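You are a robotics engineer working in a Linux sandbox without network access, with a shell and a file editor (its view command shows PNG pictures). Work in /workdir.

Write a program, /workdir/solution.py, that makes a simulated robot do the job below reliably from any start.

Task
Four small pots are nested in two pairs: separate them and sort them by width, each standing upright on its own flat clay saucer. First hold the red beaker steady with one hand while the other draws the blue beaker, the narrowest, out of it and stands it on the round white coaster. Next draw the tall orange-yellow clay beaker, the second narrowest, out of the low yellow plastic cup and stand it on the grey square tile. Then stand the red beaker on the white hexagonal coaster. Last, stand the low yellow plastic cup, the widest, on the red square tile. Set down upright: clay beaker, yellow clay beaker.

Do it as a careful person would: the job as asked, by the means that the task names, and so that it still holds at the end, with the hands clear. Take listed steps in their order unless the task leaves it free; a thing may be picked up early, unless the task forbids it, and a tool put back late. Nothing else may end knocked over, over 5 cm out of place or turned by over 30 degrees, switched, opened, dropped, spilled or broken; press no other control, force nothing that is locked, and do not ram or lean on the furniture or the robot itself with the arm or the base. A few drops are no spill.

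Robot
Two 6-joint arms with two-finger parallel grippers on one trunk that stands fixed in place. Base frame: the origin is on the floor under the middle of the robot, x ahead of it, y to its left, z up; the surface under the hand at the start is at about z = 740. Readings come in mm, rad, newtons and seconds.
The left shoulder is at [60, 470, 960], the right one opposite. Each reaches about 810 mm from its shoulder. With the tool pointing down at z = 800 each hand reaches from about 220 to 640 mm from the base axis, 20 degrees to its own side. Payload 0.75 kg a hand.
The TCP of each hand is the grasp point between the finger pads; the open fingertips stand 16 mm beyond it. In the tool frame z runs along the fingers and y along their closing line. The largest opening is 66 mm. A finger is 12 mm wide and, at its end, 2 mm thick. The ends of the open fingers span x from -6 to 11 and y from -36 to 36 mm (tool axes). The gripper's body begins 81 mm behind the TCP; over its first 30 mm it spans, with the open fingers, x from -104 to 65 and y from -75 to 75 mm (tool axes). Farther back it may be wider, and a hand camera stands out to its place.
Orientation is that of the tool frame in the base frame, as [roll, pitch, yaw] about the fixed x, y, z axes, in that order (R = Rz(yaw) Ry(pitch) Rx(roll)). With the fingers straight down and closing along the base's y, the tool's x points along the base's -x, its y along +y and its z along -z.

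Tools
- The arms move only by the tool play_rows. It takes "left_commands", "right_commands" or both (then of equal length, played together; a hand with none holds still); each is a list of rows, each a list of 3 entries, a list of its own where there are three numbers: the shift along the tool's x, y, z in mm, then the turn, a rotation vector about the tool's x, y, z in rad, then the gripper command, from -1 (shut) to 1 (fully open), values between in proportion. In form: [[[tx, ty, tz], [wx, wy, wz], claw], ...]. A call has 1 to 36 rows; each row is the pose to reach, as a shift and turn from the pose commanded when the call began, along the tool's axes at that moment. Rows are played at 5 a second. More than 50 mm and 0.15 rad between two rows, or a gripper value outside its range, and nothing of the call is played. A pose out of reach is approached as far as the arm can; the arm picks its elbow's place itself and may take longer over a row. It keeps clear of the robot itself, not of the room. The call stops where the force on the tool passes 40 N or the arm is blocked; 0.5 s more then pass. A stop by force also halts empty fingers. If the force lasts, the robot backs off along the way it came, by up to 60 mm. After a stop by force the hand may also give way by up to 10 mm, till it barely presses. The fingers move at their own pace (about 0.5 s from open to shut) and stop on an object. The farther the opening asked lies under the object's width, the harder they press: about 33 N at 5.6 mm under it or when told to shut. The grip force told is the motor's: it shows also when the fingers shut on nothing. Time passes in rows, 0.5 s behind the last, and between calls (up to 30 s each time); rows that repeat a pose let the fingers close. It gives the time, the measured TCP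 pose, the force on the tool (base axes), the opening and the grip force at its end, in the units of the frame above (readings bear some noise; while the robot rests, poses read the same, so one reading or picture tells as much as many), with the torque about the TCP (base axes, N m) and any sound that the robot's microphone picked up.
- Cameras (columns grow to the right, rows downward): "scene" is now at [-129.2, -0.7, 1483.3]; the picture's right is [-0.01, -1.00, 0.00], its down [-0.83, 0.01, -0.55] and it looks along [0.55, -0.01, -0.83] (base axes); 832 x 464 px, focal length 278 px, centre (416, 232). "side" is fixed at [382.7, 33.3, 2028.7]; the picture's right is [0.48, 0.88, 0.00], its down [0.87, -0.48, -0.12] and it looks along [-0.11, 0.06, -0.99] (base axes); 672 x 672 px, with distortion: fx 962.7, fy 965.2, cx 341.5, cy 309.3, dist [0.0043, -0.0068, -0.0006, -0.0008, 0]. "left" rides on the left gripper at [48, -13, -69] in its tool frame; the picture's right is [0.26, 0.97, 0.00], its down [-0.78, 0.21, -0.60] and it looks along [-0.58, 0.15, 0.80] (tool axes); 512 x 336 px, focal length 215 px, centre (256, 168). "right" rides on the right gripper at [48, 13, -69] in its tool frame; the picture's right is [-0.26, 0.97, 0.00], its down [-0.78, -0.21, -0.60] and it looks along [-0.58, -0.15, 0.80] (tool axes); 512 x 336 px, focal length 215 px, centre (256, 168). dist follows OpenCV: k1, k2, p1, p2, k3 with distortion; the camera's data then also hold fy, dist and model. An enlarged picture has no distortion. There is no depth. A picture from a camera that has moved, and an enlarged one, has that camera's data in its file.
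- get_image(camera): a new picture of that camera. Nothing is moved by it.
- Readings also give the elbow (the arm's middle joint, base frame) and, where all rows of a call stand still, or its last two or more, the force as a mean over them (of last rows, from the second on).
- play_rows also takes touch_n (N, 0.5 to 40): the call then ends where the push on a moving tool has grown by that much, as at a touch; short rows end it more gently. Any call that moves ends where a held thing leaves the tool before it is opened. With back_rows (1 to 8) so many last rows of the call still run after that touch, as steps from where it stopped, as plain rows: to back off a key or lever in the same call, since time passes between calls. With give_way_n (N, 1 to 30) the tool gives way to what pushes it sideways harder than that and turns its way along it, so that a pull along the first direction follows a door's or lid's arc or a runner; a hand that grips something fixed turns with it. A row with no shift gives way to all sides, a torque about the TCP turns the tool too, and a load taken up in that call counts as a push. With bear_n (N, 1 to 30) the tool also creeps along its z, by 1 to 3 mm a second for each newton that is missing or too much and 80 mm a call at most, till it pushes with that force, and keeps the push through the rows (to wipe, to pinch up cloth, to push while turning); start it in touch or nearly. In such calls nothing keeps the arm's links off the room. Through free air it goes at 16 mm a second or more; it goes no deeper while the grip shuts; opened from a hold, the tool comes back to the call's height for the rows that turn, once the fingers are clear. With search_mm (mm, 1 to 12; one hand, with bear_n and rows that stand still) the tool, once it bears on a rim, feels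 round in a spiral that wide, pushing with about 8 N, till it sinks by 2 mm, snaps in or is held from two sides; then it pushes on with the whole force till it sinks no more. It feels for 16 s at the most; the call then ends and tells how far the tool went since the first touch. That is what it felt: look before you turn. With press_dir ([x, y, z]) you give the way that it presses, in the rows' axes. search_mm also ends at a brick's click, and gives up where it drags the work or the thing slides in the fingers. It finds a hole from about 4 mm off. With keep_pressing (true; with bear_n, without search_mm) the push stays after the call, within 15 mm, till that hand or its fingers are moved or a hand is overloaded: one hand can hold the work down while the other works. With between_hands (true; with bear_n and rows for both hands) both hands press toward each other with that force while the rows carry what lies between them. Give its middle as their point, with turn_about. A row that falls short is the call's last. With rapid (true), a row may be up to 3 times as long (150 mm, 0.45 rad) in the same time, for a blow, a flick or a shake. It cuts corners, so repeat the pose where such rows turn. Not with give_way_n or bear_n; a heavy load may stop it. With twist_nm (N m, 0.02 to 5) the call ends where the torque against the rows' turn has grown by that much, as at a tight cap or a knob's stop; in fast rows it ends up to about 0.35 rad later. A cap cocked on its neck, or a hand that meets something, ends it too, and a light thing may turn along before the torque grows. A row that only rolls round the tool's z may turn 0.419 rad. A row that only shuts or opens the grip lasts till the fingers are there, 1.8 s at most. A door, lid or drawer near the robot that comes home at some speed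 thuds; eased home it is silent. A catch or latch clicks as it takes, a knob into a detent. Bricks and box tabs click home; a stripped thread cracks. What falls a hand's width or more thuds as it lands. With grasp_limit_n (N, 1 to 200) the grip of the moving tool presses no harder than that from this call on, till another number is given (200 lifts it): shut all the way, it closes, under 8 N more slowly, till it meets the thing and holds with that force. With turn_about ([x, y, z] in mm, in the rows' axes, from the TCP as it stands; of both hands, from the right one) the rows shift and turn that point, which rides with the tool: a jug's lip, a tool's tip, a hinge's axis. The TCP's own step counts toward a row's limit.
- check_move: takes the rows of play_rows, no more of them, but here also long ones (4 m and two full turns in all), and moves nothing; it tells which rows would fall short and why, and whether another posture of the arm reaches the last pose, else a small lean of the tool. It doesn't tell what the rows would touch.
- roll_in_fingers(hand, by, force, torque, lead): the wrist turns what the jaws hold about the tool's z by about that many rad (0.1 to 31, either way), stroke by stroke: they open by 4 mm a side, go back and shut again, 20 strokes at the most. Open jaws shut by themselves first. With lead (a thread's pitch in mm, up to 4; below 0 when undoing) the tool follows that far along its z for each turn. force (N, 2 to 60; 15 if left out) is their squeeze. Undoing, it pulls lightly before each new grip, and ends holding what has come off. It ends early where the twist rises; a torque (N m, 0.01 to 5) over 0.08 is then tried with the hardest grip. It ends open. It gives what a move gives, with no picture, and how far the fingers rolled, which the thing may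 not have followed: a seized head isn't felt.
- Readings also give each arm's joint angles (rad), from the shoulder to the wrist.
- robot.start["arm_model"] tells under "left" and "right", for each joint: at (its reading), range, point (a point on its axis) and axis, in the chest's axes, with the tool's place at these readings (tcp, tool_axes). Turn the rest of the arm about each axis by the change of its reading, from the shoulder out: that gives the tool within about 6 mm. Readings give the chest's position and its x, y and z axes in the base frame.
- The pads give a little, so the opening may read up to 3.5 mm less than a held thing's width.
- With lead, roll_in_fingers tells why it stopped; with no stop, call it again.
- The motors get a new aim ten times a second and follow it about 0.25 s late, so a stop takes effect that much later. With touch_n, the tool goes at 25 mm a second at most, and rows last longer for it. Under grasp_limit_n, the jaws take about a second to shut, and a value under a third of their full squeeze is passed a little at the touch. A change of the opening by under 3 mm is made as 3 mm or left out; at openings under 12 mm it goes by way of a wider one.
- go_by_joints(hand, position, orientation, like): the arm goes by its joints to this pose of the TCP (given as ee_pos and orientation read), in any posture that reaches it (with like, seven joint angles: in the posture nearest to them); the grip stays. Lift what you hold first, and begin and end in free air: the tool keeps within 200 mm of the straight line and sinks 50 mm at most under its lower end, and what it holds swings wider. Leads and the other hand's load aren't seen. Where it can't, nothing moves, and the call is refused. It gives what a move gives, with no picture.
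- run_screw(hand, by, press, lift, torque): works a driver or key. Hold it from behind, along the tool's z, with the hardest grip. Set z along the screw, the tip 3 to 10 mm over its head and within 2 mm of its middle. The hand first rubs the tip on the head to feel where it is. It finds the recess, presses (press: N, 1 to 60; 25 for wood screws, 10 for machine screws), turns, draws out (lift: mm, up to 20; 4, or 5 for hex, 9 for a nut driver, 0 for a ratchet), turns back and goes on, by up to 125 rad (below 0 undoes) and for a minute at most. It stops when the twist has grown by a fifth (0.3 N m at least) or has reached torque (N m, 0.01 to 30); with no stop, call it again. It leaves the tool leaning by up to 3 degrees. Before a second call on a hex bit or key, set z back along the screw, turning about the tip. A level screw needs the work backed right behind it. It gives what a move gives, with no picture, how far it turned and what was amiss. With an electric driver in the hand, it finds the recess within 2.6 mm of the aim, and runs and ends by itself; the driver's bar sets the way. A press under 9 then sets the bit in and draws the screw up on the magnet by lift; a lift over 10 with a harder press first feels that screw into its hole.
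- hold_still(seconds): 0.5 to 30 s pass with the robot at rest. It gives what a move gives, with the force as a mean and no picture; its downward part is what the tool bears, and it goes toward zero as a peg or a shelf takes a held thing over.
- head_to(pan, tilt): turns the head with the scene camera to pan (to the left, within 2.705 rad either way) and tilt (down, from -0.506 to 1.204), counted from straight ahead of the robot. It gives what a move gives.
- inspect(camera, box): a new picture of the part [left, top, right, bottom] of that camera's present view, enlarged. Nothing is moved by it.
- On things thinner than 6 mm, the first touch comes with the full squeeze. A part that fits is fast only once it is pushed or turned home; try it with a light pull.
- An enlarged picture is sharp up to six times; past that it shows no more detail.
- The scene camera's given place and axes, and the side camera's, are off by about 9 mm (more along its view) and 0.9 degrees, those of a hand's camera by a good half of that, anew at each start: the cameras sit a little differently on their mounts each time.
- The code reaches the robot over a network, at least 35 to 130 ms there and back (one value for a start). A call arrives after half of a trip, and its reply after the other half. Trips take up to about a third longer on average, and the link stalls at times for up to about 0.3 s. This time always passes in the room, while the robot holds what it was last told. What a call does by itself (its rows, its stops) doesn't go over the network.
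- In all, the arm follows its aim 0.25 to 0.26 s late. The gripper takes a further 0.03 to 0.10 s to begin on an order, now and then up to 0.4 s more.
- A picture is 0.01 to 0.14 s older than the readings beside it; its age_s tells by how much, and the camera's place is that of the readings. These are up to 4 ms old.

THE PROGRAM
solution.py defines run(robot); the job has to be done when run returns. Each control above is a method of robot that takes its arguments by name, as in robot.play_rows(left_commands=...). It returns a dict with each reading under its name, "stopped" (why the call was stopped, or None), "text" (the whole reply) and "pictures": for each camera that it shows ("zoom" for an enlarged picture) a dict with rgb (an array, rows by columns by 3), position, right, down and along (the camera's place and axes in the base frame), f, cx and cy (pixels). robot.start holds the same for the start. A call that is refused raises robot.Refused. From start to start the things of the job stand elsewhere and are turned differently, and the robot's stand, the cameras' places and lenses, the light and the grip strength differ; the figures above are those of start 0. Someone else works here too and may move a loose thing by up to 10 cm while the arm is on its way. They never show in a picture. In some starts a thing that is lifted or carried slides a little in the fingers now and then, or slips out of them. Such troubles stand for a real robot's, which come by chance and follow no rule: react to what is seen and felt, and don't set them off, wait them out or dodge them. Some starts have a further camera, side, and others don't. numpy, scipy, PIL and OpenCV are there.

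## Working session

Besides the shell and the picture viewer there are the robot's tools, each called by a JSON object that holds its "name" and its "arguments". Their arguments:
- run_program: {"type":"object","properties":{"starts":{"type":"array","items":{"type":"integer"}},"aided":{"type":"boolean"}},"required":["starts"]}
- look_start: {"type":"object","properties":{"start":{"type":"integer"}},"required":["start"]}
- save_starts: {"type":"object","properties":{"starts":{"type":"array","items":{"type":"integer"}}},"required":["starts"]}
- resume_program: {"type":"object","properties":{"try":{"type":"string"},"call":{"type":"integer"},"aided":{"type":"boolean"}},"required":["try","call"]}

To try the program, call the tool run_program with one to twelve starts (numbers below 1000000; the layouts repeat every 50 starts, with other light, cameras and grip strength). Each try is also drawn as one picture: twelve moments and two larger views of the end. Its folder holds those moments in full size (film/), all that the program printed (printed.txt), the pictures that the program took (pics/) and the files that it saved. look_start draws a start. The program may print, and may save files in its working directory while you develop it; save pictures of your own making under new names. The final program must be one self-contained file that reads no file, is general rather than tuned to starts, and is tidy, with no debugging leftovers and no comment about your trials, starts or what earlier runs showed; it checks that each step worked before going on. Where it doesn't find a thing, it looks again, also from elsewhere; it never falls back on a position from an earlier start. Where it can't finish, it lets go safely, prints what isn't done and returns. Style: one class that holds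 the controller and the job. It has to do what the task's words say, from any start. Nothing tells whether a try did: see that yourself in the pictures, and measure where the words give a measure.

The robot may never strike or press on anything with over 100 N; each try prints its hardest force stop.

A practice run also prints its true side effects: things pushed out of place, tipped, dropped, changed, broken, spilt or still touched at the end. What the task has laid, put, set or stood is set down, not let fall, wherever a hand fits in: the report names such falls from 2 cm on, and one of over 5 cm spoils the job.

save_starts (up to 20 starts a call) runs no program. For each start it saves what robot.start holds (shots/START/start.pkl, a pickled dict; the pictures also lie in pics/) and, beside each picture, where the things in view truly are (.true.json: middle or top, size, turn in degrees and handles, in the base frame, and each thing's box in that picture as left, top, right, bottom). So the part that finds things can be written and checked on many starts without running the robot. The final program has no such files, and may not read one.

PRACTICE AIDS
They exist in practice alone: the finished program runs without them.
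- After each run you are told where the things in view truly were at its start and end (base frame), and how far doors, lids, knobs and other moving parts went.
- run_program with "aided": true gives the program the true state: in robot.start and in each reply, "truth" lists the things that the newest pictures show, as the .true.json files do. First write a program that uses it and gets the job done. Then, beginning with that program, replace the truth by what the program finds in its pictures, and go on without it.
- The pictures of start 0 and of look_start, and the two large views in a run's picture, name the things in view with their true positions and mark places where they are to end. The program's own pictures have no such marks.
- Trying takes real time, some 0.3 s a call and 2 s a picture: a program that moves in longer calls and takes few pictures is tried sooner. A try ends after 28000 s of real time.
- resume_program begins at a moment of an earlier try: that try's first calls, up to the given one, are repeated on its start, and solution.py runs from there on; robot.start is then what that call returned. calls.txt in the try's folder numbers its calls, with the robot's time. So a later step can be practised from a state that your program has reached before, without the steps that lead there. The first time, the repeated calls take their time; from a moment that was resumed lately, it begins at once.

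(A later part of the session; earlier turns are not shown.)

{"name": "run_program", "arguments": {"starts": [1027,1116,1121,1134,1138,1139,1103,1120,1122,1137,1125,1128], "aided": true}}

```text
start 1027: the program ran to its end; ended at 383 s after 164 calls; force stops 0; side effects: finished yellow tipped; finished yellow was dropped, not set down; picture: runs/026_start1027/film.png
truly, at the start (base frame, mm): red clay beaker middle [319.0, 140.0, 767.0], turned -90.0 degrees; blue clay beaker middle [320.0, 139.0, 781.0], turned -90.0 degrees; round clay coaster middle [285.0, 253.0, 743.0], turned -63.0 degrees; yellow clay beaker middle [320.0, -60.0, 775.0], turned -90.0 degrees; damp clay tile middle [290.0, -161.0, 743.0], turned 12.0 degrees; hexagonal clay coaster middle [434.0, 159.0, 743.0], turned -169.0 degrees; yellow slip cup middle [320.0, -60.0, 756.0], turned -90.0 degrees; red clay ornament middle [396.0, -12.0, 743.0], turned -174.0 degrees; wheel speed dial middle [595.0, 280.0, 794.0], turned to 0.0 degrees (shut 0.0, open 120.0); dry clay vase middle [555.0, -20.0, 780.0], turned -90.0 degrees; wheel head middle [700.0, 280.0, 838.0], turned to 0.0 degrees (shut 0.0, open 180.0); damp clay cup middle [640.0, 135.0, 774.0], turned -90.0 degrees; kitchen scale tare button middle [534.0, 435.0, 759.0], slid to -0.0 (shut 0.0, open 2.0); mini pottery wheel middle [670.0, 280.0, 787.0], turned -90.0 degrees; ware board middle [595.0, 55.0, 744.0], turned -90.0 degrees; lump of soft clay middle [570.0, -266.0, 766.0]
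truly, at the end (base frame, mm): red clay beaker middle [320.0, 141.0, 767.0], turned -90.0 degrees; blue clay beaker middle [283.0, 253.0, 782.0], turned -121.0 degrees; round clay coaster middle [285.0, 253.0, 743.0], turned -63.0 degrees; yellow clay beaker middle [424.0, -104.0, 765.0], turned -127.0 degrees; damp clay tile middle [290.0, -161.0, 743.0], turned 12.0 degrees; hexagonal clay coaster middle [434.0, 159.0, 743.0], turned -169.0 degrees; yellow slip cup middle [316.0, -57.0, 756.0], turned -92.0 degrees; red clay ornament middle [396.0, -12.0, 743.0], turned -174.0 degrees; kitchen scale tare button middle [534.0, 435.0, 759.0], slid to -0.0 (shut 0.0, open 2.0); wheel speed dial middle [595.0, 280.0, 794.0], turned to 0.0 degrees (shut 0.0, open 120.0); lump of soft clay middle [570.0, -266.0, 766.0]; kitchen scale middle [620.0, 490.0, 749.0], turned -90.0 degrees; canvas board middle [595.0, -270.0, 746.0], turned -90.0 degrees; sanding sponge middle [592.0, -628.0, 753.0]; wheel head middle [700.0, 280.0, 838.0], turned to 0.0 degrees (shut 0.0, open 180.0); clay roller middle [655.0, -270.0, 765.0], turned -90.0 degrees
truly, parts that move: wheel speed dial turns from 0 (shut) to 120 (open) degrees: 0 at the start, 0 to 0 on the way, 0 at the end; wheel head turns from 0 (shut) to 180 (open) degrees: 0 at the start, 0 to 0 on the way, 0 at the end; kitchen scale tare button slides from 0 (shut) to 2 (open) mm: -0 at the start, -0 to -0 on the way, -0 at the end; top drawer slides from 0 (shut) to 304 (open) mm: 0 at the start, 0 to 0 on the way, 0 at the end
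opped: stopped in row 7 (right hand): the held thing left the tool; the commanded pose is now the measured one
the orange-yellow clay beaker or its saucer is out of reach
the orange-yellow clay beaker or its saucer is out of reach
the orange-yellow clay beaker or its saucer is out of reach
the orange-yellow clay beaker or its saucer is out of reach
the orange-yellow clay beaker or its saucer is out of reach
Not done: the orange-yellow clay beaker is not on the grey square tile.
Not done: the red beaker is not on the white hexagonal coaster.
Not done: the yellow plastic cup is not on the red square tile.

start 1116: the program ran to its end; ended at 353 s after 242 calls; force stops 0; side effects: none; picture: runs/026_start1116/film.png
truly, at the start (base frame, mm): red clay beaker middle [369.0, 90.0, 767.0], turned -90.0 degrees; blue clay beaker middle [370.0, 89.0, 781.0], turned -90.0 degrees; round clay coaster middle [369.0, 255.0, 743.0], turned -58.0 degrees; yellow clay beaker middle [370.0, -110.0, 775.0], turned -90.0 degrees; damp clay tile middle [417.0, -218.0, 743.0], turned -18.0 degrees; hexagonal clay coaster middle [478.0, 56.0, 743.0], turned -18.0 degrees; yellow slip cup middle [370.0, -110.0, 756.0], turned -90.0 degrees; red clay ornament middle [488.0, -69.0, 743.0], turned -12.0 degrees; wheel speed dial middle [645.0, 230.0, 794.0], turned to 0.0 degrees (shut 0.0, open 120.0); dry clay vase middle [605.0, -70.0, 780.0], turned -90.0 degrees; damp clay cup middle [690.0, 85.0, 774.0], turned -90.0 degrees; ware board middle [645.0, 5.0, 744.0], turned -90.0 degrees; kitchen scale tare button middle [584.0, 385.0, 759.0], slid to -0.0 (shut 0.0, open 2.0); damp clay bowl middle [692.0, 0.0, 762.0], turned -90.0 degrees; wheel head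 middle [750.0, 230.0, 838.0], turned to 0.0 degrees (shut 0.0, open 180.0); mini pottery wheel middle [720.0, 230.0, 787.0], turned -90.0 degrees
truly, at the end (base frame, mm): red clay beaker middle [479.0, 57.0, 773.0], turned -108.0 degrees; blue clay beaker middle [369.0, 255.0, 782.0], turned -111.0 degrees; round clay coaster middle [369.0, 255.0, 743.0], turned -58.0 degrees; yellow clay beaker middle [417.0, -218.0, 778.0], turned -110.0 degrees; damp clay tile middle [417.0, -218.0, 743.0], turned -18.0 degrees; hexagonal clay coaster middle [478.0, 56.0, 743.0], turned -18.0 degrees; yellow slip cup middle [490.0, -69.0, 763.0], turned -81.0 degrees; red clay ornament middle [488.0, -69.0, 743.0], turned -12.0 degrees; kitchen scale tare button middle [584.0, 385.0, 759.0], slid to -0.0 (shut 0.0, open 2.0); lump of soft clay middle [620.0, -316.0, 766.0]; canvas board middle [645.0, -320.0, 746.0], turned -90.0 degrees; kitchen scale middle [670.0, 440.0, 749.0], turned -90.0 degrees; wheel speed dial middle [645.0, 230.0, 794.0], turned to 0.0 degrees (shut 0.0, open 120.0)
truly, parts that move: wheel speed dial turns from 0 (shut) to 120 (open) degrees: 0 at the start, 0 to 0 on the way, 0 at the end; kitchen scale tare button slides from 0 (shut) to 2 (open) mm: -0 at the start, -0 to -0 on the way, -0 at the end; wheel head turns from 0 (shut) to 180 (open) degrees: 0 at the start, 0 to 0 on the way, 0 at the end; top drawer slides from 0 (shut) to 304 (open) mm: 0 at the start, 0 to 0 on the way, 0 at the end
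the red beaker is no longer where it was

start 1121: the program ran to its end; ended at 379 s after 245 calls; force stops 0; side effects: none; picture: runs/026_start1121/film.png
truly, at the start (base frame, mm): red clay beaker middle [269.0, 140.0, 767.0], turned -90.0 degrees; blue clay beaker middle [270.0, 140.0, 781.0], turned -90.0 degrees; round clay coaster middle [336.0, 325.0, 743.0], turned -158.0 degrees; yellow clay beaker middle [270.0, -60.0, 775.0], turned -90.0 degrees; damp clay tile middle [395.0, -104.0, 743.0], turned -8.0 degrees; hexagonal clay coaster middle [398.0, 202.0, 743.0], turned -39.0 degrees; yellow slip cup middle [270.0, -60.0, 756.0], turned -90.0 degrees; red clay ornament middle [416.0, -8.0, 743.0], turned 24.0 degrees; wheel speed dial middle [545.0, 280.0, 794.0], turned to 0.0 degrees (shut 0.0, open 120.0); dry clay vase middle [505.0, -20.0, 780.0], turned -90.0 degrees; wheel head middle [650.0, 280.0, 838.0], turned to 0.0 degrees (shut 0.0, open 180.0); damp clay cup middle [590.0, 135.0, 774.0], turned -90.0 degrees; mini pottery wheel middle [620.0, 280.0, 787.0], turned -90.0 degrees; kitchen scale tare button middle [484.0, 435.0, 759.0], slid to -0.0 (shut 0.0, open 2.0); ware board middle [545.0, 55.0, 744.0], turned -90.0 degrees; unpainted clay star middle [598.0, -26.0, 752.0], turned -90.0 degrees
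truly, at the end (base frame, mm): red clay beaker middle [397.0, 202.0, 773.0], turned -175.0 degrees; blue clay beaker middle [335.0, 324.0, 782.0], turned -101.0 degrees; round clay coaster middle [336.0, 325.0, 743.0], turned -158.0 degrees; yellow clay beaker middle [394.0, -102.0, 778.0], turned -150.0 degrees; damp clay tile middle [395.0, -104.0, 743.0], turned -8.0 degrees; hexagonal clay coaster middle [398.0, 202.0, 743.0], turned -39.0 degrees; yellow slip cup middle [417.0, -10.0, 763.0], turned -6.0 degrees; red clay ornament middle [417.0, -8.0, 743.0], turned 24.0 degrees; kitchen scale tare button middle [484.0, 435.0, 759.0], slid to -0.0 (shut 0.0, open 2.0); wheel speed dial middle [545.0, 280.0, 794.0], turned to 0.0 degrees (shut 0.0, open 120.0); lump of soft clay middle [520.0, -265.0, 766.0]; kitchen scale middle [570.0, 490.0, 749.0], turned -90.0 degrees; canvas board middle [545.0, -270.0, 746.0], turned -90.0 degrees; sanding sponge middle [543.0, -627.0, 753.0]; wheel head middle [650.0, 280.0, 838.0], turned to 0.0 degrees (shut 0.0, open 180.0); mini pottery wheel middle [620.0, 280.0, 787.0], turned -90.0 degrees
truly, parts that move: wheel speed dial turns from 0 (shut) to 120 (open) degrees: 0 at the start, 0 to 0 on the way, 0 at the end; wheel head turns from 0 (shut) to 180 (open) degrees: 0 at the start, 0 to 0 on the way, 0 at the end; kitchen scale tare button slides from 0 (shut) to 2 (open) mm: -0 at the start, -0 to -0 on the way, -0 at the end

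start 1134: the program ran to its end; ended at 350 s after 261 calls; force stops 0; side effects: none; picture: runs/026_start1134/film.png
truly, at the start (base frame, mm): red clay beaker middle [369.0, 140.0, 767.0], turned -90.0 degrees; blue clay beaker middle [370.0, 139.0, 781.0], turned -90.0 degrees; round clay coaster middle [377.0, 268.0, 743.0], turned -96.0 degrees; yellow clay beaker middle [370.0, -60.0, 775.0], turned -90.0 degrees; damp clay tile middle [443.0, -242.0, 743.0], turned -4.0 degrees; hexagonal clay coaster middle [489.0, 192.0, 743.0], turned 166.0 degrees; yellow slip cup middle [370.0, -60.0, 756.0], turned -90.0 degrees; red clay ornament middle [500.0, -2.0, 743.0], turned -113.0 degrees; wheel speed dial middle [645.0, 280.0, 794.0], turned to 0.0 degrees (shut 0.0, open 120.0); dry clay vase middle [605.0, -20.0, 780.0], turned -90.0 degrees; kitchen scale tare button middle [584.0, 435.0, 759.0], slid to -0.0 (shut 0.0, open 2.0); damp clay cup middle [690.0, 135.0, 774.0], turned -90.0 degrees; wheel head middle [750.0, 280.0, 838.0], turned to 0.0 degrees (shut 0.0, open 180.0); lump of soft clay middle [620.0, -266.0, 766.0]; mini pottery wheel middle [720.0, 280.0, 787.0], turned -90.0 degrees; ware board middle [645.0, 55.0, 744.0], turned -90.0 degrees
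truly, at the end (base frame, mm): red clay beaker middle [487.0, 191.0, 773.0], turned -70.0 degrees; blue clay beaker middle [378.0, 267.0, 782.0], turned -100.0 degrees; round clay coaster middle [377.0, 268.0, 743.0], turned -96.0 degrees; yellow clay beaker middle [442.0, -241.0, 778.0], turned -109.0 degrees; damp clay tile middle [443.0, -242.0, 743.0], turned -4.0 degrees; hexagonal clay coaster middle [489.0, 192.0, 743.0], turned 166.0 degrees; yellow slip cup middle [500.0, -5.0, 763.0], turned -81.0 degrees; red clay ornament middle [500.0, -2.0, 743.0], turned -113.0 degrees; kitchen scale tare button middle [584.0, 435.0, 759.0], slid to -0.0 (shut 0.0, open 2.0); wheel speed dial middle [645.0, 280.0, 794.0], turned to 0.0 degrees (shut 0.0, open 120.0); lump of soft clay middle [620.0, -266.0, 766.0]; kitchen scale middle [670.0, 490.0, 749.0], turned -90.0 degrees; canvas board middle [645.0, -270.0, 746.0], turned -90.0 degrees; sanding sponge middle [642.0, -628.0, 753.0]
truly, parts that move: wheel speed dial turns from 0 (shut) to 120 (open) degrees: 0 at the start, 0 to 0 on the way, 0 at the end; kitchen scale tare button slides from 0 (shut) to 2 (open) mm: -0 at the start, -0 to -0 on the way, -0 at the end; wheel head turns from 0 (shut) to 180 (open) degrees: 0 at the start, 0 to 0 on the way, 0 at the end; top drawer slides from 0 (shut) to 304 (open) mm: 0 at the start, 0 to 0 on the way, 0 at the end
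pped: stopped in row 13 (right hand): the held thing left the tool; the commanded pose is now the measured one

start 1138: the program ran to its end; ended at 352 s after 243 calls; force stops 0; side effects: none; picture: runs/026_start1138/film.png
truly, at the start (base frame, mm): red clay beaker middle [369.0, 140.0, 767.0], turned -90.0 degrees; blue clay beaker middle [370.0, 140.0, 781.0], turned -90.0 degrees; round clay coaster middle [438.0, 261.0, 743.0], turned -124.0 degrees; yellow clay beaker middle [370.0, -60.0, 775.0], turned -90.0 degrees; damp clay tile middle [330.0, -166.0, 743.0], turned 122.0 degrees; hexagonal clay coaster middle [498.0, 151.0, 743.0], turned 80.0 degrees; yellow slip cup middle [370.0, -60.0, 756.0], turned -90.0 degrees; red clay ornament middle [510.0, 27.0, 743.0], turned 4.0 degrees; wheel speed dial middle [645.0, 280.0, 794.0], turned to 0.0 degrees (shut 0.0, open 120.0); dry clay vase middle [605.0, -20.0, 780.0], turned -90.0 degrees; kitchen scale tare button middle [584.0, 435.0, 759.0], slid to -0.0 (shut 0.0, open 2.0); damp clay cup middle [690.0, 135.0, 774.0], turned -90.0 degrees; ware board middle [645.0, 55.0, 744.0], turned -90.0 degrees; wheel head middle [750.0, 280.0, 838.0], turned to 0.0 degrees (shut 0.0, open 180.0); mini pottery wheel middle [720.0, 280.0, 787.0], turned -90.0 degrees; damp clay bowl middle [692.0, 50.0, 762.0], turned -90.0 degrees
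truly, at the end (base frame, mm): red clay beaker middle [496.0, 152.0, 773.0], turned -90.0 degrees; blue clay beaker middle [524.0, 242.0, 782.0], turned 4.0 degrees; round clay coaster middle [530.0, 244.0, 743.0], turned -119.0 degrees; yellow clay beaker middle [329.0, -165.0, 778.0], turned -100.0 degrees; damp clay tile middle [330.0, -166.0, 743.0], turned 122.0 degrees; hexagonal clay coaster middle [498.0, 151.0, 743.0], turned 80.0 degrees; yellow slip cup middle [511.0, 24.0, 763.0], turned -60.0 degrees; red clay ornament middle [510.0, 27.0, 743.0], turned 4.0 degrees; kitchen scale tare button middle [584.0, 435.0, 759.0], slid to -0.0 (shut 0.0, open 2.0); wheel speed dial middle [645.0, 280.0, 794.0], turned to 0.0 degrees (shut 0.0, open 120.0); lump of soft clay middle [620.0, -265.0, 766.0]; kitchen scale middle [670.0, 490.0, 749.0], turned -90.0 degrees; canvas board middle [645.0, -270.0, 746.0], turned -90.0 degrees; sanding sponge middle [643.0, -627.0, 753.0]
truly, parts that move: wheel speed dial turns from 0 (shut) to 120 (open) degrees: 0 at the start, 0 to 0 on the way, 0 at the end; kitchen scale tare button slides from 0 (shut) to 2 (open) mm: -0 at the start, -0 to -0 on the way, -0 at the end; wheel head turns from 0 (shut) to 180 (open) degrees: 0 at the start, 0 to 0 on the way, 0 at the end; top drawer slides from 0 (shut) to 304 (open) mm: 0 at the start, 0 to 0 on the way, 0 at the end
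the round white coaster is no longer where it was

start 1139: the program ran to its end; ended at 331 s after 242 calls; force stops 0; side effects: none; picture: runs/026_start1139/film.png
truly, at the start (base frame, mm): red clay beaker middle [369.0, 90.0, 767.0], turned -90.0 degrees; blue clay beaker middle [370.0, 89.0, 781.0], turned -90.0 degrees; round clay coaster middle [369.0, 190.0, 743.0], turned 85.0 degrees; yellow clay beaker middle [370.0, -110.0, 775.0], turned -90.0 degrees; damp clay tile middle [390.0, -255.0, 743.0], turned 29.0 degrees; hexagonal clay coaster middle [504.0, 17.0, 743.0], turned 66.0 degrees; yellow slip cup middle [370.0, -110.0, 756.0], turned -90.0 degrees; red clay ornament middle [489.0, -131.0, 743.0], turned -128.0 degrees; wheel speed dial middle [645.0, 230.0, 794.0], turned to 0.0 degrees (shut 0.0, open 120.0); dry clay vase middle [605.0, -70.0, 780.0], turned -90.0 degrees; damp clay cup middle [690.0, 85.0, 774.0], turned -90.0 degrees; ware board middle [645.0, 5.0, 744.0], turned -90.0 degrees; kitchen scale tare button middle [584.0, 385.0, 759.0], slid to -0.0 (shut 0.0, open 2.0); lump of soft clay middle [620.0, -316.0, 766.0]; wheel head middle [750.0, 230.0, 838.0], turned to 0.0 degrees (shut 0.0, open 180.0); mini pottery wheel middle [720.0, 230.0, 787.0], turned -90.0 degrees
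truly, at the end (base frame, mm): red clay beaker middle [505.0, 16.0, 773.0], turned -121.0 degrees; blue clay beaker middle [368.0, 189.0, 782.0], turned -111.0 degrees; round clay coaster middle [369.0, 190.0, 743.0], turned 85.0 degrees; yellow clay beaker middle [390.0, -254.0, 778.0], turned -100.0 degrees; damp clay tile middle [390.0, -255.0, 743.0], turned 29.0 degrees; hexagonal clay coaster middle [504.0, 17.0, 743.0], turned 66.0 degrees; yellow slip cup middle [492.0, -130.0, 763.0], turned -80.0 degrees; red clay ornament middle [489.0, -131.0, 743.0], turned -128.0 degrees; kitchen scale tare button middle [584.0, 385.0, 759.0], slid to -0.0 (shut 0.0, open 2.0); lump of soft clay middle [620.0, -316.0, 766.0]; canvas board middle [645.0, -320.0, 746.0], turned -90.0 degrees; kitchen scale middle [670.0, 440.0, 749.0], turned -90.0 degrees; wheel speed dial middle [645.0, 230.0, 794.0], turned to 0.0 degrees (shut 0.0, open 120.0)
truly, parts that move: wheel speed dial turns from 0 (shut) to 120 (open) degrees: 0 at the start, 0 to 0 on the way, 0 at the end; kitchen scale tare button slides from 0 (shut) to 2 (open) mm: -0 at the start, -0 to -0 on the way, -0 at the end; wheel head turns from 0 (shut) to 180 (open) degrees: 0 at the start, 0 to 0 on the way, 0 at the end; top drawer slides from 0 (shut) to 304 (open) mm: 0 at the start, 0 to 0 on the way, 0 at the end

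start 1103: the program ran to its end; ended at 314 s after 226 calls; force stops 0; side effects: none; picture: runs/026_start1103/film.png
truly, at the start (base frame, mm): red clay beaker middle [319.0, 140.0, 767.0], turned -90.0 degrees; blue clay beaker middle [320.0, 139.0, 781.0], turned -90.0 degrees; round clay coaster middle [431.0, 159.0, 743.0], turned -73.0 degrees; yellow clay beaker middle [320.0, -60.0, 775.0], turned -90.0 degrees; damp clay tile middle [438.0, -262.0, 743.0], turned -132.0 degrees; hexagonal clay coaster middle [462.0, 56.0, 743.0], turned -95.0 degrees; yellow slip cup middle [320.0, -60.0, 756.0], turned -90.0 degrees; red clay ornament middle [342.0, 60.0, 743.0], turned 174.0 degrees; dry clay vase middle [555.0, -20.0, 780.0], turned -90.0 degrees; lump of soft clay middle [570.0, -266.0, 766.0]; ware board middle [595.0, 55.0, 744.0], turned -90.0 degrees; canvas board middle [595.0, -270.0, 746.0], turned -90.0 degrees; unpainted clay star middle [648.0, -26.0, 752.0], turned -90.0 degrees; damp clay bowl middle [642.0, 50.0, 762.0], turned -90.0 degrees; clay roller middle [655.0, -270.0, 765.0], turned -90.0 degrees
truly, at the end (base frame, mm): red clay beaker middle [460.0, 56.0, 773.0], turned -90.0 degrees; blue clay beaker middle [428.0, 161.0, 782.0], turned -90.0 degrees; round clay coaster middle [431.0, 159.0, 743.0], turned -73.0 degrees; yellow clay beaker middle [435.0, -261.0, 778.0], turned -101.0 degrees; damp clay tile middle [438.0, -262.0, 743.0], turned -132.0 degrees; hexagonal clay coaster middle [462.0, 56.0, 743.0], turned -95.0 degrees; yellow slip cup middle [342.0, 63.0, 763.0], turned -100.0 degrees; red clay ornament middle [342.0, 60.0, 743.0], turned 174.0 degrees; kitchen scale tare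 button middle [534.0, 435.0, 759.0], slid to -0.0 (shut 0.0, open 2.0); wheel speed dial middle [595.0, 280.0, 794.0], turned to 0.0 degrees (shut 0.0, open 120.0); lump of soft clay middle [570.0, -266.0, 766.0]; kitchen scale middle [620.0, 490.0, 749.0], turned -90.0 degrees; canvas board middle [595.0, -270.0, 746.0], turned -90.0 degrees; sanding sponge middle [592.0, -628.0, 753.0]; clay roller middle [655.0, -270.0, 765.0], turned -90.0 degrees; wheel head middle [700.0, 280.0, 838.0], turned to 0.0 degrees (shut 0.0, open 180.0)
truly, parts that move: wheel speed dial turns from 0 (shut) to 120 (open) degrees: 0 at the start, 0 to 0 on the way, 0 at the end; wheel head turns from 0 (shut) to 180 (open) degrees: 0 at the start, 0 to 0 on the way, 0 at the end; kitchen scale tare button slides from 0 (shut) to 2 (open) mm: -0 at the start, -0 to -0 on the way, -0 at the end; top drawer slides from 0 (shut) to 304 (open) mm: 0 at the start, 0 to 0 on the way, 0 at the end

start 1120: the program ran to its end; ended at 344 s after 244 calls; force stops 0; side effects: none; picture: runs/026_start1120/film.png
truly, at the start (base frame, mm): red clay beaker middle [319.0, 140.0, 767.0], turned -90.0 degrees; blue clay beaker middle [320.0, 140.0, 781.0], turned -90.0 degrees; round clay coaster middle [471.0, 233.0, 743.0], turned -97.0 degrees; yellow clay beaker middle [320.0, -60.0, 775.0], turned -90.0 degrees; damp clay tile middle [369.0, -152.0, 743.0], turned 61.0 degrees; hexagonal clay coaster middle [414.0, 69.0, 743.0], turned -2.0 degrees; yellow slip cup middle [320.0, -60.0, 756.0], turned -90.0 degrees; red clay ornament middle [409.0, -21.0, 743.0], turned -47.0 degrees; dry clay vase middle [555.0, -20.0, 780.0], turned -90.0 degrees; wheel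 speed dial middle [595.0, 280.0, 794.0], turned to 0.0 degrees (shut 0.0, open 120.0); ware board middle [595.0, 55.0, 744.0], turned -90.0 degrees; damp clay cup middle [640.0, 135.0, 774.0], turned -90.0 degrees; damp clay bowl middle [642.0, 50.0, 762.0], turned -90.0 degrees
truly, at the end (base frame, mm): red clay beaker middle [414.0, 69.0, 773.0], turned -73.0 degrees; blue clay beaker middle [470.0, 232.0, 782.0], turned -61.0 degrees; round clay coaster middle [471.0, 233.0, 743.0], turned -97.0 degrees; yellow clay beaker middle [367.0, -149.0, 778.0], turned -100.0 degrees; damp clay tile middle [369.0, -152.0, 743.0], turned 61.0 degrees; hexagonal clay coaster middle [414.0, 69.0, 743.0], turned -2.0 degrees; yellow slip cup middle [412.0, -23.0, 763.0], turned -90.0 degrees; red clay ornament middle [409.0, -21.0, 743.0], turned -46.0 degrees; kitchen scale tare button middle [534.0, 435.0, 759.0], slid to -0.0 (shut 0.0, open 2.0); wheel speed dial middle [595.0, 280.0, 794.0], turned to 0.0 degrees (shut 0.0, open 120.0); lump of soft clay middle [570.0, -265.0, 766.0]; kitchen scale middle [620.0, 490.0, 749.0], turned -90.0 degrees; canvas board middle [595.0, -270.0, 746.0], turned -90.0 degrees; sanding sponge middle [593.0, -627.0, 753.0]; wheel head middle [700.0, 280.0, 838.0], turned to 0.0 degrees (shut 0.0, open 180.0); clay roller middle [655.0, -270.0, 765.0], turned -90.0 degrees
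truly, parts that move: wheel speed dial turns from 0 (shut) to 120 (open) degrees: 0 at the start, 0 to 0 on the way, 0 at the end; kitchen scale tare button slides from 0 (shut) to 2 (open) mm: -0 at the start, -0 to -0 on the way, -0 at the end; wheel head turns from 0 (shut) to 180 (open) degrees: 0 at the start, 0 to 0 on the way, 0 at the end; top drawer slides from 0 (shut) to 304 (open) mm: 0 at the start, 0 to 0 on the way, 0 at the end

start 1122: the program ran to its end; ended at 355 s after 237 calls; force stops 0; side effects: none; picture: runs/026_start1122/film.png
truly, at the start (base frame, mm): red clay beaker middle [269.0, 190.0, 767.0], turned -90.0 degrees; blue clay beaker middle [270.0, 190.0, 781.0], turned -90.0 degrees; round clay coaster middle [384.0, 282.0, 743.0], turned -58.0 degrees; yellow clay beaker middle [270.0, -10.0, 775.0], turned -90.0 degrees; damp clay tile middle [352.0, -130.0, 743.0], turned 177.0 degrees; hexagonal clay coaster middle [374.0, 128.0, 743.0], turned 29.0 degrees; yellow slip cup middle [270.0, -10.0, 756.0], turned -90.0 degrees; red clay ornament middle [384.0, 23.0, 743.0], turned 143.0 degrees; wheel speed dial middle [545.0, 330.0, 794.0], turned to 0.0 degrees (shut 0.0, open 120.0); dry clay vase middle [505.0, 30.0, 780.0], turned -90.0 degrees; wheel head middle [650.0, 330.0, 838.0], turned to 0.0 degrees (shut 0.0, open 180.0); kitchen scale tare button middle [484.0, 485.0, 759.0], slid to -0.0 (shut 0.0, open 2.0); lump of soft clay middle [520.0, -215.0, 766.0]; mini pottery wheel middle [620.0, 330.0, 787.0], turned -90.0 degrees; damp clay cup middle [590.0, 185.0, 774.0], turned -90.0 degrees; canvas board middle [545.0, -220.0, 746.0], turned -90.0 degrees
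truly, at the end (base frame, mm): red clay beaker middle [373.0, 131.0, 773.0], turned -61.0 degrees; blue clay beaker middle [383.0, 281.0, 782.0], turned -111.0 degrees; round clay coaster middle [384.0, 282.0, 743.0], turned -58.0 degrees; yellow clay beaker middle [493.0, -155.0, 783.0], turned -170.0 degrees; damp clay tile middle [352.0, -130.0, 743.0], turned 177.0 degrees; hexagonal clay coaster middle [374.0, 128.0, 743.0], turned 29.0 degrees; yellow slip cup middle [385.0, 26.0, 763.0], turned -89.0 degrees; red clay ornament middle [384.0, 23.0, 743.0], turned 143.0 degrees; kitchen scale tare button middle [484.0, 485.0, 759.0], slid to -0.0 (shut 0.0, open 2.0); wheel speed dial middle [545.0, 330.0, 794.0], turned to 0.0 degrees (shut 0.0, open 120.0); kitchen scale middle [570.0, 540.0, 749.0], turned -90.0 degrees; sanding sponge middle [543.0, -577.0, 753.0]; wheel head middle [650.0, 330.0, 838.0], turned to 0.0 degrees (shut 0.0, open 180.0); lump of soft clay middle [520.0, -215.0, 766.0]; mini pottery wheel middle [620.0, 330.0, 787.0], turned -90.0 degrees; canvas board middle [545.0, -220.0, 746.0], turned -90.0 degrees
truly, parts that move: wheel speed dial turns from 0 (shut) to 120 (open) degrees: 0 at the start, 0 to 0 on the way, 0 at the end; wheel head turns from 0 (shut) to 180 (open) degrees: 0 at the start, 0 to 0 on the way, 0 at the end; kitchen scale tare button slides from 0 (shut) to 2 (open) mm: -0 at the start, -0 to -0 on the way, -0 at the end

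start 1137: the program ran to its end; ended at 437 s after 295 calls; force stops 0; side effects: none; picture: runs/026_start1137/film.png
truly, at the start (base frame, mm): red clay beaker middle [269.0, 140.0, 767.0], turned -90.0 degrees; blue clay beaker middle [270.0, 139.0, 781.0], turned -90.0 degrees; round clay coaster middle [420.0, 237.0, 743.0], turned 148.0 degrees; yellow clay beaker middle [270.0, -60.0, 775.0], turned -90.0 degrees; damp clay tile middle [329.0, -220.0, 743.0], turned -65.0 degrees; hexagonal clay coaster middle [359.0, 82.0, 743.0], turned -15.0 degrees; yellow slip cup middle [270.0, -60.0, 756.0], turned -90.0 degrees; red clay ornament middle [399.0, -18.0, 743.0], turned 155.0 degrees; dry clay vase middle [505.0, -20.0, 780.0], turned -90.0 degrees; lump of soft clay middle [520.0, -266.0, 766.0]; ware board middle [545.0, 55.0, 744.0], turned -90.0 degrees; unpainted clay star middle [598.0, -26.0, 752.0], turned -90.0 degrees; canvas board middle [545.0, -270.0, 746.0], turned -90.0 degrees; wheel speed dial middle [545.0, 280.0, 794.0], turned to 0.0 degrees (shut 0.0, open 120.0); damp clay bowl middle [592.0, 50.0, 762.0], turned -90.0 degrees; damp clay cup middle [590.0, 135.0, 774.0], turned -90.0 degrees
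truly, at the end (base frame, mm): red clay beaker middle [357.0, 83.0, 773.0], turned -110.0 degrees; blue clay beaker middle [419.0, 236.0, 782.0], turned -63.0 degrees; round clay coaster middle [420.0, 237.0, 743.0], turned 148.0 degrees; yellow clay beaker middle [328.0, -219.0, 778.0], turned -115.0 degrees; damp clay tile middle [329.0, -220.0, 743.0], turned -65.0 degrees; hexagonal clay coaster middle [359.0, 82.0, 743.0], turned -15.0 degrees; yellow slip cup middle [401.0, -17.0, 763.0], turned -170.0 degrees; red clay ornament middle [399.0, -18.0, 743.0], turned 155.0 degrees; kitchen scale tare button middle [484.0, 435.0, 759.0], slid to -0.0 (shut 0.0, open 2.0); lump of soft clay middle [520.0, -266.0, 766.0]; wheel speed dial middle [545.0, 280.0, 794.0], turned to 0.0 degrees (shut 0.0, open 120.0); kitchen scale middle [570.0, 490.0, 749.0], turned -90.0 degrees; canvas board middle [545.0, -270.0, 746.0], turned -90.0 degrees; sanding sponge middle [542.0, -628.0, 753.0]; clay roller middle [605.0, -270.0, 765.0], turned -90.0 degrees; wheel head middle [650.0, 280.0, 838.0], turned to 0.0 degrees (shut 0.0, open 180.0)
truly, parts that move: wheel speed dial turns from 0 (shut) to 120 (open) degrees: 0 at the start, 0 to 0 on the way, 0 at the end; kitchen scale tare button slides from 0 (shut) to 2 (open) mm: -0 at the start, -0 to -0 on the way, -0 at the end; wheel head turns from 0 (shut) to 180 (open) degrees: 0 at the start, 0 to 0 on the way, 0 at the end; top drawer slides from 0 (shut) to 304 (open) mm: 0 at the start, 0 to 0 on the way, 0 at the end
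topped: stopped in row 6 (left hand): the held thing left the tool; the commanded pose is now the measured one

start 1125: the program ran to its end; ended at 385 s after 276 calls; force stops 0; side effects: none; picture: runs/026_start1125/film.png
truly, at the start (base frame, mm): red clay beaker middle [319.0, 90.0, 767.0], turned -90.0 degrees; blue clay beaker middle [320.0, 89.0, 781.0], turned -90.0 degrees; round clay coaster middle [381.0, 243.0, 743.0], turned -77.0 degrees; yellow clay beaker middle [320.0, -110.0, 775.0], turned -90.0 degrees; damp clay tile middle [288.0, -200.0, 743.0], turned -160.0 degrees; hexagonal clay coaster middle [450.0, 43.0, 743.0], turned 106.0 degrees; yellow slip cup middle [320.0, -110.0, 756.0], turned -90.0 degrees; red clay ornament middle [313.0, -5.0, 743.0], turned 69.0 degrees; wheel speed dial middle [595.0, 230.0, 794.0], turned to 0.0 degrees (shut 0.0, open 120.0); damp clay cup middle [640.0, 85.0, 774.0], turned -90.0 degrees; dry clay vase middle [555.0, -70.0, 780.0], turned -90.0 degrees; ware board middle [595.0, 5.0, 744.0], turned -90.0 degrees; wheel head middle [700.0, 230.0, 838.0], turned to 0.0 degrees (shut 0.0, open 180.0); mini pottery wheel middle [670.0, 230.0, 787.0], turned -90.0 degrees; damp clay bowl middle [642.0, 0.0, 762.0], turned -90.0 degrees; lump of soft clay middle [570.0, -316.0, 766.0]
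truly, at the end (base frame, mm): red clay beaker middle [450.0, 44.0, 773.0], turned -90.0 degrees; blue clay beaker middle [380.0, 242.0, 782.0], turned -102.0 degrees; round clay coaster middle [381.0, 243.0, 743.0], turned -77.0 degrees; yellow clay beaker middle [287.0, -200.0, 778.0], turned -95.0 degrees; damp clay tile middle [288.0, -200.0, 743.0], turned -160.0 degrees; hexagonal clay coaster middle [450.0, 43.0, 743.0], turned 106.0 degrees; yellow slip cup middle [314.0, -7.0, 763.0], turned -110.0 degrees; red clay ornament middle [313.0, -5.0, 743.0], turned 69.0 degrees; kitchen scale tare button middle [534.0, 385.0, 759.0], slid to -0.0 (shut 0.0, open 2.0); lump of soft clay middle [570.0, -316.0, 766.0]; canvas board middle [595.0, -320.0, 746.0], turned -90.0 degrees; kitchen scale middle [620.0, 440.0, 749.0], turned -90.0 degrees; wheel speed dial middle [595.0, 230.0, 794.0], turned to 0.0 degrees (shut 0.0, open 120.0); clay roller middle [655.0, -320.0, 765.0], turned -90.0 degrees; sanding sponge middle [592.0, -678.0, 753.0]
truly, parts that move: wheel speed dial turns from 0 (shut) to 120 (open) degrees: 0 at the start, 0 to 0 on the way, 0 at the end; wheel head turns from 0 (shut) to 180 (open) degrees: 0 at the start, 0 to 0 on the way, 0 at the end; heat dial turns from 0 (shut) to 120 (open) degrees: 0 at the start, 0 to 0 on the way, 0 at the end; kitchen scale tare button slides from 0 (shut) to 2 (open) mm: -0 at the start, -0 to -0 on the way, -0 at the end; top drawer slides from 0 (shut) to 304 (open) mm: 0 at the start, 0 to 0 on the way, 0 at the end
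topped: stopped in row 5 (left hand): the held thing left the tool; the commanded pose is now the measured one

start 1128: the program ran to its end; ended at 318 s after 228 calls; force stops 0; side effects: none; picture: runs/026_start1128/film.png
truly, at the start (base frame, mm): red clay beaker middle [319.0, 140.0, 767.0], turned -90.0 degrees; blue clay beaker middle [320.0, 139.0, 781.0], turned -90.0 degrees; round clay coaster middle [332.0, 265.0, 743.0], turned 100.0 degrees; yellow clay beaker middle [320.0, -60.0, 775.0], turned -90.0 degrees; damp clay tile middle [472.0, -107.0, 743.0], turned -93.0 degrees; hexagonal clay coaster middle [418.0, 155.0, 743.0], turned 17.0 degrees; yellow slip cup middle [320.0, -60.0, 756.0], turned -90.0 degrees; red clay ornament middle [465.0, -13.0, 743.0], turned 165.0 degrees; dry clay vase middle [555.0, -20.0, 780.0], turned -90.0 degrees; wheel speed dial middle [595.0, 280.0, 794.0], turned to 0.0 degrees (shut 0.0, open 120.0); damp clay cup middle [640.0, 135.0, 774.0], turned -90.0 degrees; ware board middle [595.0, 55.0, 744.0], turned -90.0 degrees
truly, at the end (base frame, mm): red clay beaker middle [416.0, 156.0, 773.0], turned -90.0 degrees; blue clay beaker middle [332.0, 264.0, 782.0], turned -111.0 degrees; round clay coaster middle [332.0, 265.0, 743.0], turned 100.0 degrees; yellow clay beaker middle [469.0, -107.0, 778.0], turned -90.0 degrees; damp clay tile middle [472.0, -107.0, 743.0], turned -93.0 degrees; hexagonal clay coaster middle [418.0, 155.0, 743.0], turned 17.0 degrees; yellow slip cup middle [465.0, -15.0, 763.0], turned -31.0 degrees; red clay ornament middle [465.0, -13.0, 743.0], turned 165.0 degrees; kitchen scale tare button middle [534.0, 435.0, 759.0], slid to -0.0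 (shut 0.0, open 2.0); wheel speed dial middle [595.0, 280.0, 794.0], turned to 0.0 degrees (shut 0.0, open 120.0); lump of soft clay middle [570.0, -266.0, 766.0]; kitchen scale middle [620.0, 490.0, 749.0], turned -90.0 degrees; canvas board middle [595.0, -270.0, 746.0], turned -90.0 degrees; sanding sponge middle [592.0, -628.0, 753.0]; wheel head middle [700.0, 280.0, 838.0], turned to 0.0 degrees (shut 0.0, open 180.0); mini pottery wheel middle [670.0, 280.0, 787.0], turned -90.0 degrees
truly, parts that move: wheel speed dial turns from 0 (shut) to 120 (open) degrees: 0 at the start, 0 to 0 on the way, 0 at the end; wheel head turns from 0 (shut) to 180 (open) degrees: 0 at the start, 0 to 0 on the way, 0 at the end; kitchen scale tare button slides from 0 (shut) to 2 (open) mm: -0 at the start, -0 to -0 on the way, -0 at the end; top drawer slides from 0 (shut) to 304 (open) mm: 0 at the start, 0 to 0 on the way, 0 at the end
```

```bash
cd /workdir; python3 summ.py 026; grep -n -A9 "update" runs/026_start1122/log.txt | head -60 | cut -c1-150; grep -n "grey" runs/026_start1122/log.txt | cut -c1-160
```

```text
026_start1027 164 off 2 146(t89) 115 92 nomatch 2 sup [0.71 0.74] settle6 0
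      122:STOP stopped in row 7 (right hand): the held thing left the tool; the comma
      122:orange tilt 89
      [122 190s] PRINT the right arm was stopped: stopped in row 7 (right hand): the held thing left the tool; the commanded p
      [132 212s] PRINT the orange-yellow clay beaker or its saucer is out of reach
      [140 255s] PRINT the orange-yellow clay beaker or its saucer is out of reach
      [148 298s] PRINT the orange-yellow clay beaker or its saucer is out of reach
      [156 341s] PRINT the orange-yellow clay beaker or its saucer is out of reach
      [164 383s] PRINT the orange-yellow clay beaker or its saucer is out of reach
      [164 383s] PRINT Not done: the orange-yellow clay beaker is not on the grey square tile.
      [164 383s] PRINT Not done: the red beaker is not on the white hexagonal coaster.
      [164 383s] PRINT Not done: the yellow plastic cup is not on the red square tile.
026_start1103 226 off 4 3 2 3 nomatch 5 sup [0.76 0.89] settle6 0
026_start1116 242 off 0 0 1 2 nomatch 5 sup [0.78 0.88] settle6 0
      143:red moved [-24.  51.   0.]
      [146 230s] PRINT the red beaker is no longer where it was
026_start1120 244 off 1 4 0 4 nomatch 13 sup [0.81 0.85] settle6 0
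026_start1121 245 off 1 2 1 2 nomatch 7 sup [0.77 0.77] settle6 2
      172:red tilt 47
026_start1122 237 off 1 143 3 3 nomatch 12 sup [0.73 0.73] settle6 1
026_start1125 276 off 1 1 1 2 nomatch 4 sup [0.67 0.68] settle6 0
      68:STOP stopped in row 5 (left hand): the held thing left the tool; the comman
      [68 112s] PRINT the left arm was stopped: stopped in row 5 (left hand): the held thing left the tool; the commanded pose
026_start1128 228 off 1 3 2 2 nomatch 2 sup [0.89 0.89] settle6 0
026_start1134 261 off 1 1 2 3 nomatch 1 sup [0.71 0.74] settle6 1
      121:STOP stopped in row 13 (right hand): the held thing left the tool; the comm
      [121 183s] PRINT the right arm was stopped: stopped in row 13 (right hand): the held thing left the tool; the commanded 
026_start1137 295 off 1 1 2 2 nomatch 7 sup [0.66 0.8 ] settle6 1
      84:STOP stopped in row 6 (left hand): the held thing left the tool; the comman
      [84 139s] PRINT the left arm was stopped: stopped in row 6 (left hand): the held thing left the tool; the commanded pose
026_start1138 243 off 6 1 2 3 nomatch 8 sup [0.23 0.74] settle6 1
      44:round moved [ 57. -11.   1.]
      45:round moved [35. -6. -1.]
      [79 132s] PRINT the round white coaster is no longer where it was
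026_start1139 242 off 1 1 1 3 nomatch 3 sup [0.76 0.86] settle6 2
25:[30 60s] update 
26-      red [264. 190. 740.] err [-5.2 -0.1 -0.5] tilt 0.0/0 
27-      yellow [267.  -7. 740.] err [-3.4  3.1  0.3] tilt 0.0/0 
28-      orange [267.  -7. 744.] err [-3.3  2.8 -0.1] tilt 0.0/0 
29-      blue [264. 189. 746.] err [-6.  -1.   0.3] tilt 0.0/0 
30-      round [373. 281. 740.] err [-11.2  -0.6   0.5] tilt 0.0/0 
31-      hexagon [365. 130. 740.] err [-8.8  2.3  0.5] tilt 0.0/0 
32-      tile [377.  27. 740.] err [-7.1  4.2  0.5] tilt 0.0/0 
33-      grey [ 490. -145.  740.] err [137.6 -15.1   0.5] tilt 0.0/0
34-[30 60s] PLAN blue 18.9 left h-80 t40 c5.8 > left h-100 t40 c1.0 right h100 t58 c6.9
--
110:[97 160s] update 
111-      red [265. 192. 740.] err [-6.4 -1.3 -0.5] tilt 0.0/0 
112-      yellow [266.  -8. 740.] err [-4.1  1.9  0.3] tilt 0.0/0 
113-      orange [266.  -8. 744.] err [-3.6  1.7 -0.1] tilt 0.0/0 
114-      blue [373. 279. 747.] err [-9.9 -1.6  0.3] tilt 0.0/0 
115-      round [373. 281. 740.] err [-11.1  -0.7   0.5] tilt 0.0/0 
116-      hexagon [365. 130. 740.] err [-9.   1.7  0.5] tilt 0.0/0 
117-      tile [377.  26. 740.] err [-7.2  3.2  0.5] tilt 0.0/0 
118-      grey [ 490. -147.  740.] err [137.8 -16.8   0.5] tilt 0.0/0
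119-[97 160s] PLAN orange 4.0 right h100 t20 c1.4 > right h20 t20 c1.1 
--
178:[145 226s] update 
179-      red [265. 191. 740.] err [-6.3 -1.6 -0.5] tilt 0.0/0 
180-      yellow [267.  -9. 740.] err [-3.4  1.4  0.3] tilt 0.0/0 
181-      orange [ 490. -148.  747.] err [-3.2  7.  -5.1] tilt 0.0/0 
182-      blue [373. 280. 747.] err [-9.6 -1.4  0.3] tilt 0.0/0 
183-      round [373. 281. 740.] err [-11.   -0.6   0.5] tilt 0.0/0 
184-      hexagon [365. 129. 740.] err [-8.6  1.5  0.5] tilt 0.0/0 
185-      tile [377.  26. 740.] err [-6.7  2.8  0.5] tilt 0.0/0 
186-      grey [ 491. -147.  740.] err [138.6 -17.3   0.5] tilt 0.0/0
187-[145 226s] PLAN red 3.2 left h160 t30 c1.7 > left h-170 t30 c1.3 
--
234:[194 297s] update 
235-      red [368. 130. 747.] err [-5.5 -1.4  0.5] tilt 0.0/0 
236-      yellow [268. -12. 740.] err [-1.8 -1.6  0.3] tilt 0.0/0 
237-      orange [ 493. -152.  747.] err [-0.5  3.2 -5.1] tilt 0.0/0 
238-      blue [376. 278. 747.] err [-7.2 -3.3  0.3] tilt 0.0/0 
239-      round [375. 279. 740.] err [-8.7 -2.7  0.5] tilt 0.0/0 
240-      hexagon [368. 127. 740.] err [-6.1 -1.1  0.5] tilt 0.0/0 
241-      tile [380.  23. 740.] err [-4.5 -0.2  0.5] tilt 0.0/0 
242-      grey [ 493. -151.  740.] err [141.2 -21.2   0.5] tilt 0.0/0
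243-[194 297s] PLAN yellow 3.6 right h120 t30 c2.4 > right h120 t30 c1.2 
--
291:[237 354s] update 
292-      red [368. 130. 747.] err [-5.4 -1.4  0.5] tilt 0.0/0 
293-      yellow [381.  26. 747.] err [-3.7 -0.2  0.3] tilt 0.0/1 
294-      orange [ 493. -152.  747.] err [-0.2  2.9 -5.1] tilt 0.0/0 
295-      blue [376. 278. 747.] err [-7.  -3.2  0.3] tilt 0.0/0 
296-      round [376. 279. 740.] err [-8.5 -2.6  0.5] tilt 0.0/0 
297-      hexagon [368. 127. 740.] err [-6.1 -1.1  0.5] tilt 0.0/0 
298-      tile [380.  23. 740.] err [-3.5 -0.   0.5] tilt 0.0/0 
299-      grey [ 493. -151.  740.] err [141.4 -21.4   0.5] tilt 0.0/0
33:      grey [ 490. -145.  740.] err [137.6 -15.1   0.5] tilt 0.0/0
118:      grey [ 490. -147.  740.] err [137.8 -16.8   0.5] tilt 0.0/0
158:[129 207s]   track grey True shown 1.26 sup 0.73 err [133.4 -16.8   0.5] tilt 0.0/0
165:[133 211s]   track grey True shown 1.42 sup 0.76 err [133.4 -16.7   0.5] tilt 0.0/0
172:[137 215s]   track grey True shown 1.39 sup 0.78 err [133.3 -16.8   0.5] tilt 0.0/0
186:      grey [ 491. -147.  740.] err [138.6 -17.3   0.5] tilt 0.0/0
242:      grey [ 493. -151.  740.] err [141.2 -21.2   0.5] tilt 0.0/0
299:      grey [ 493. -151.  740.] err [141.4 -21.4   0.5] tilt 0.0/0
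```

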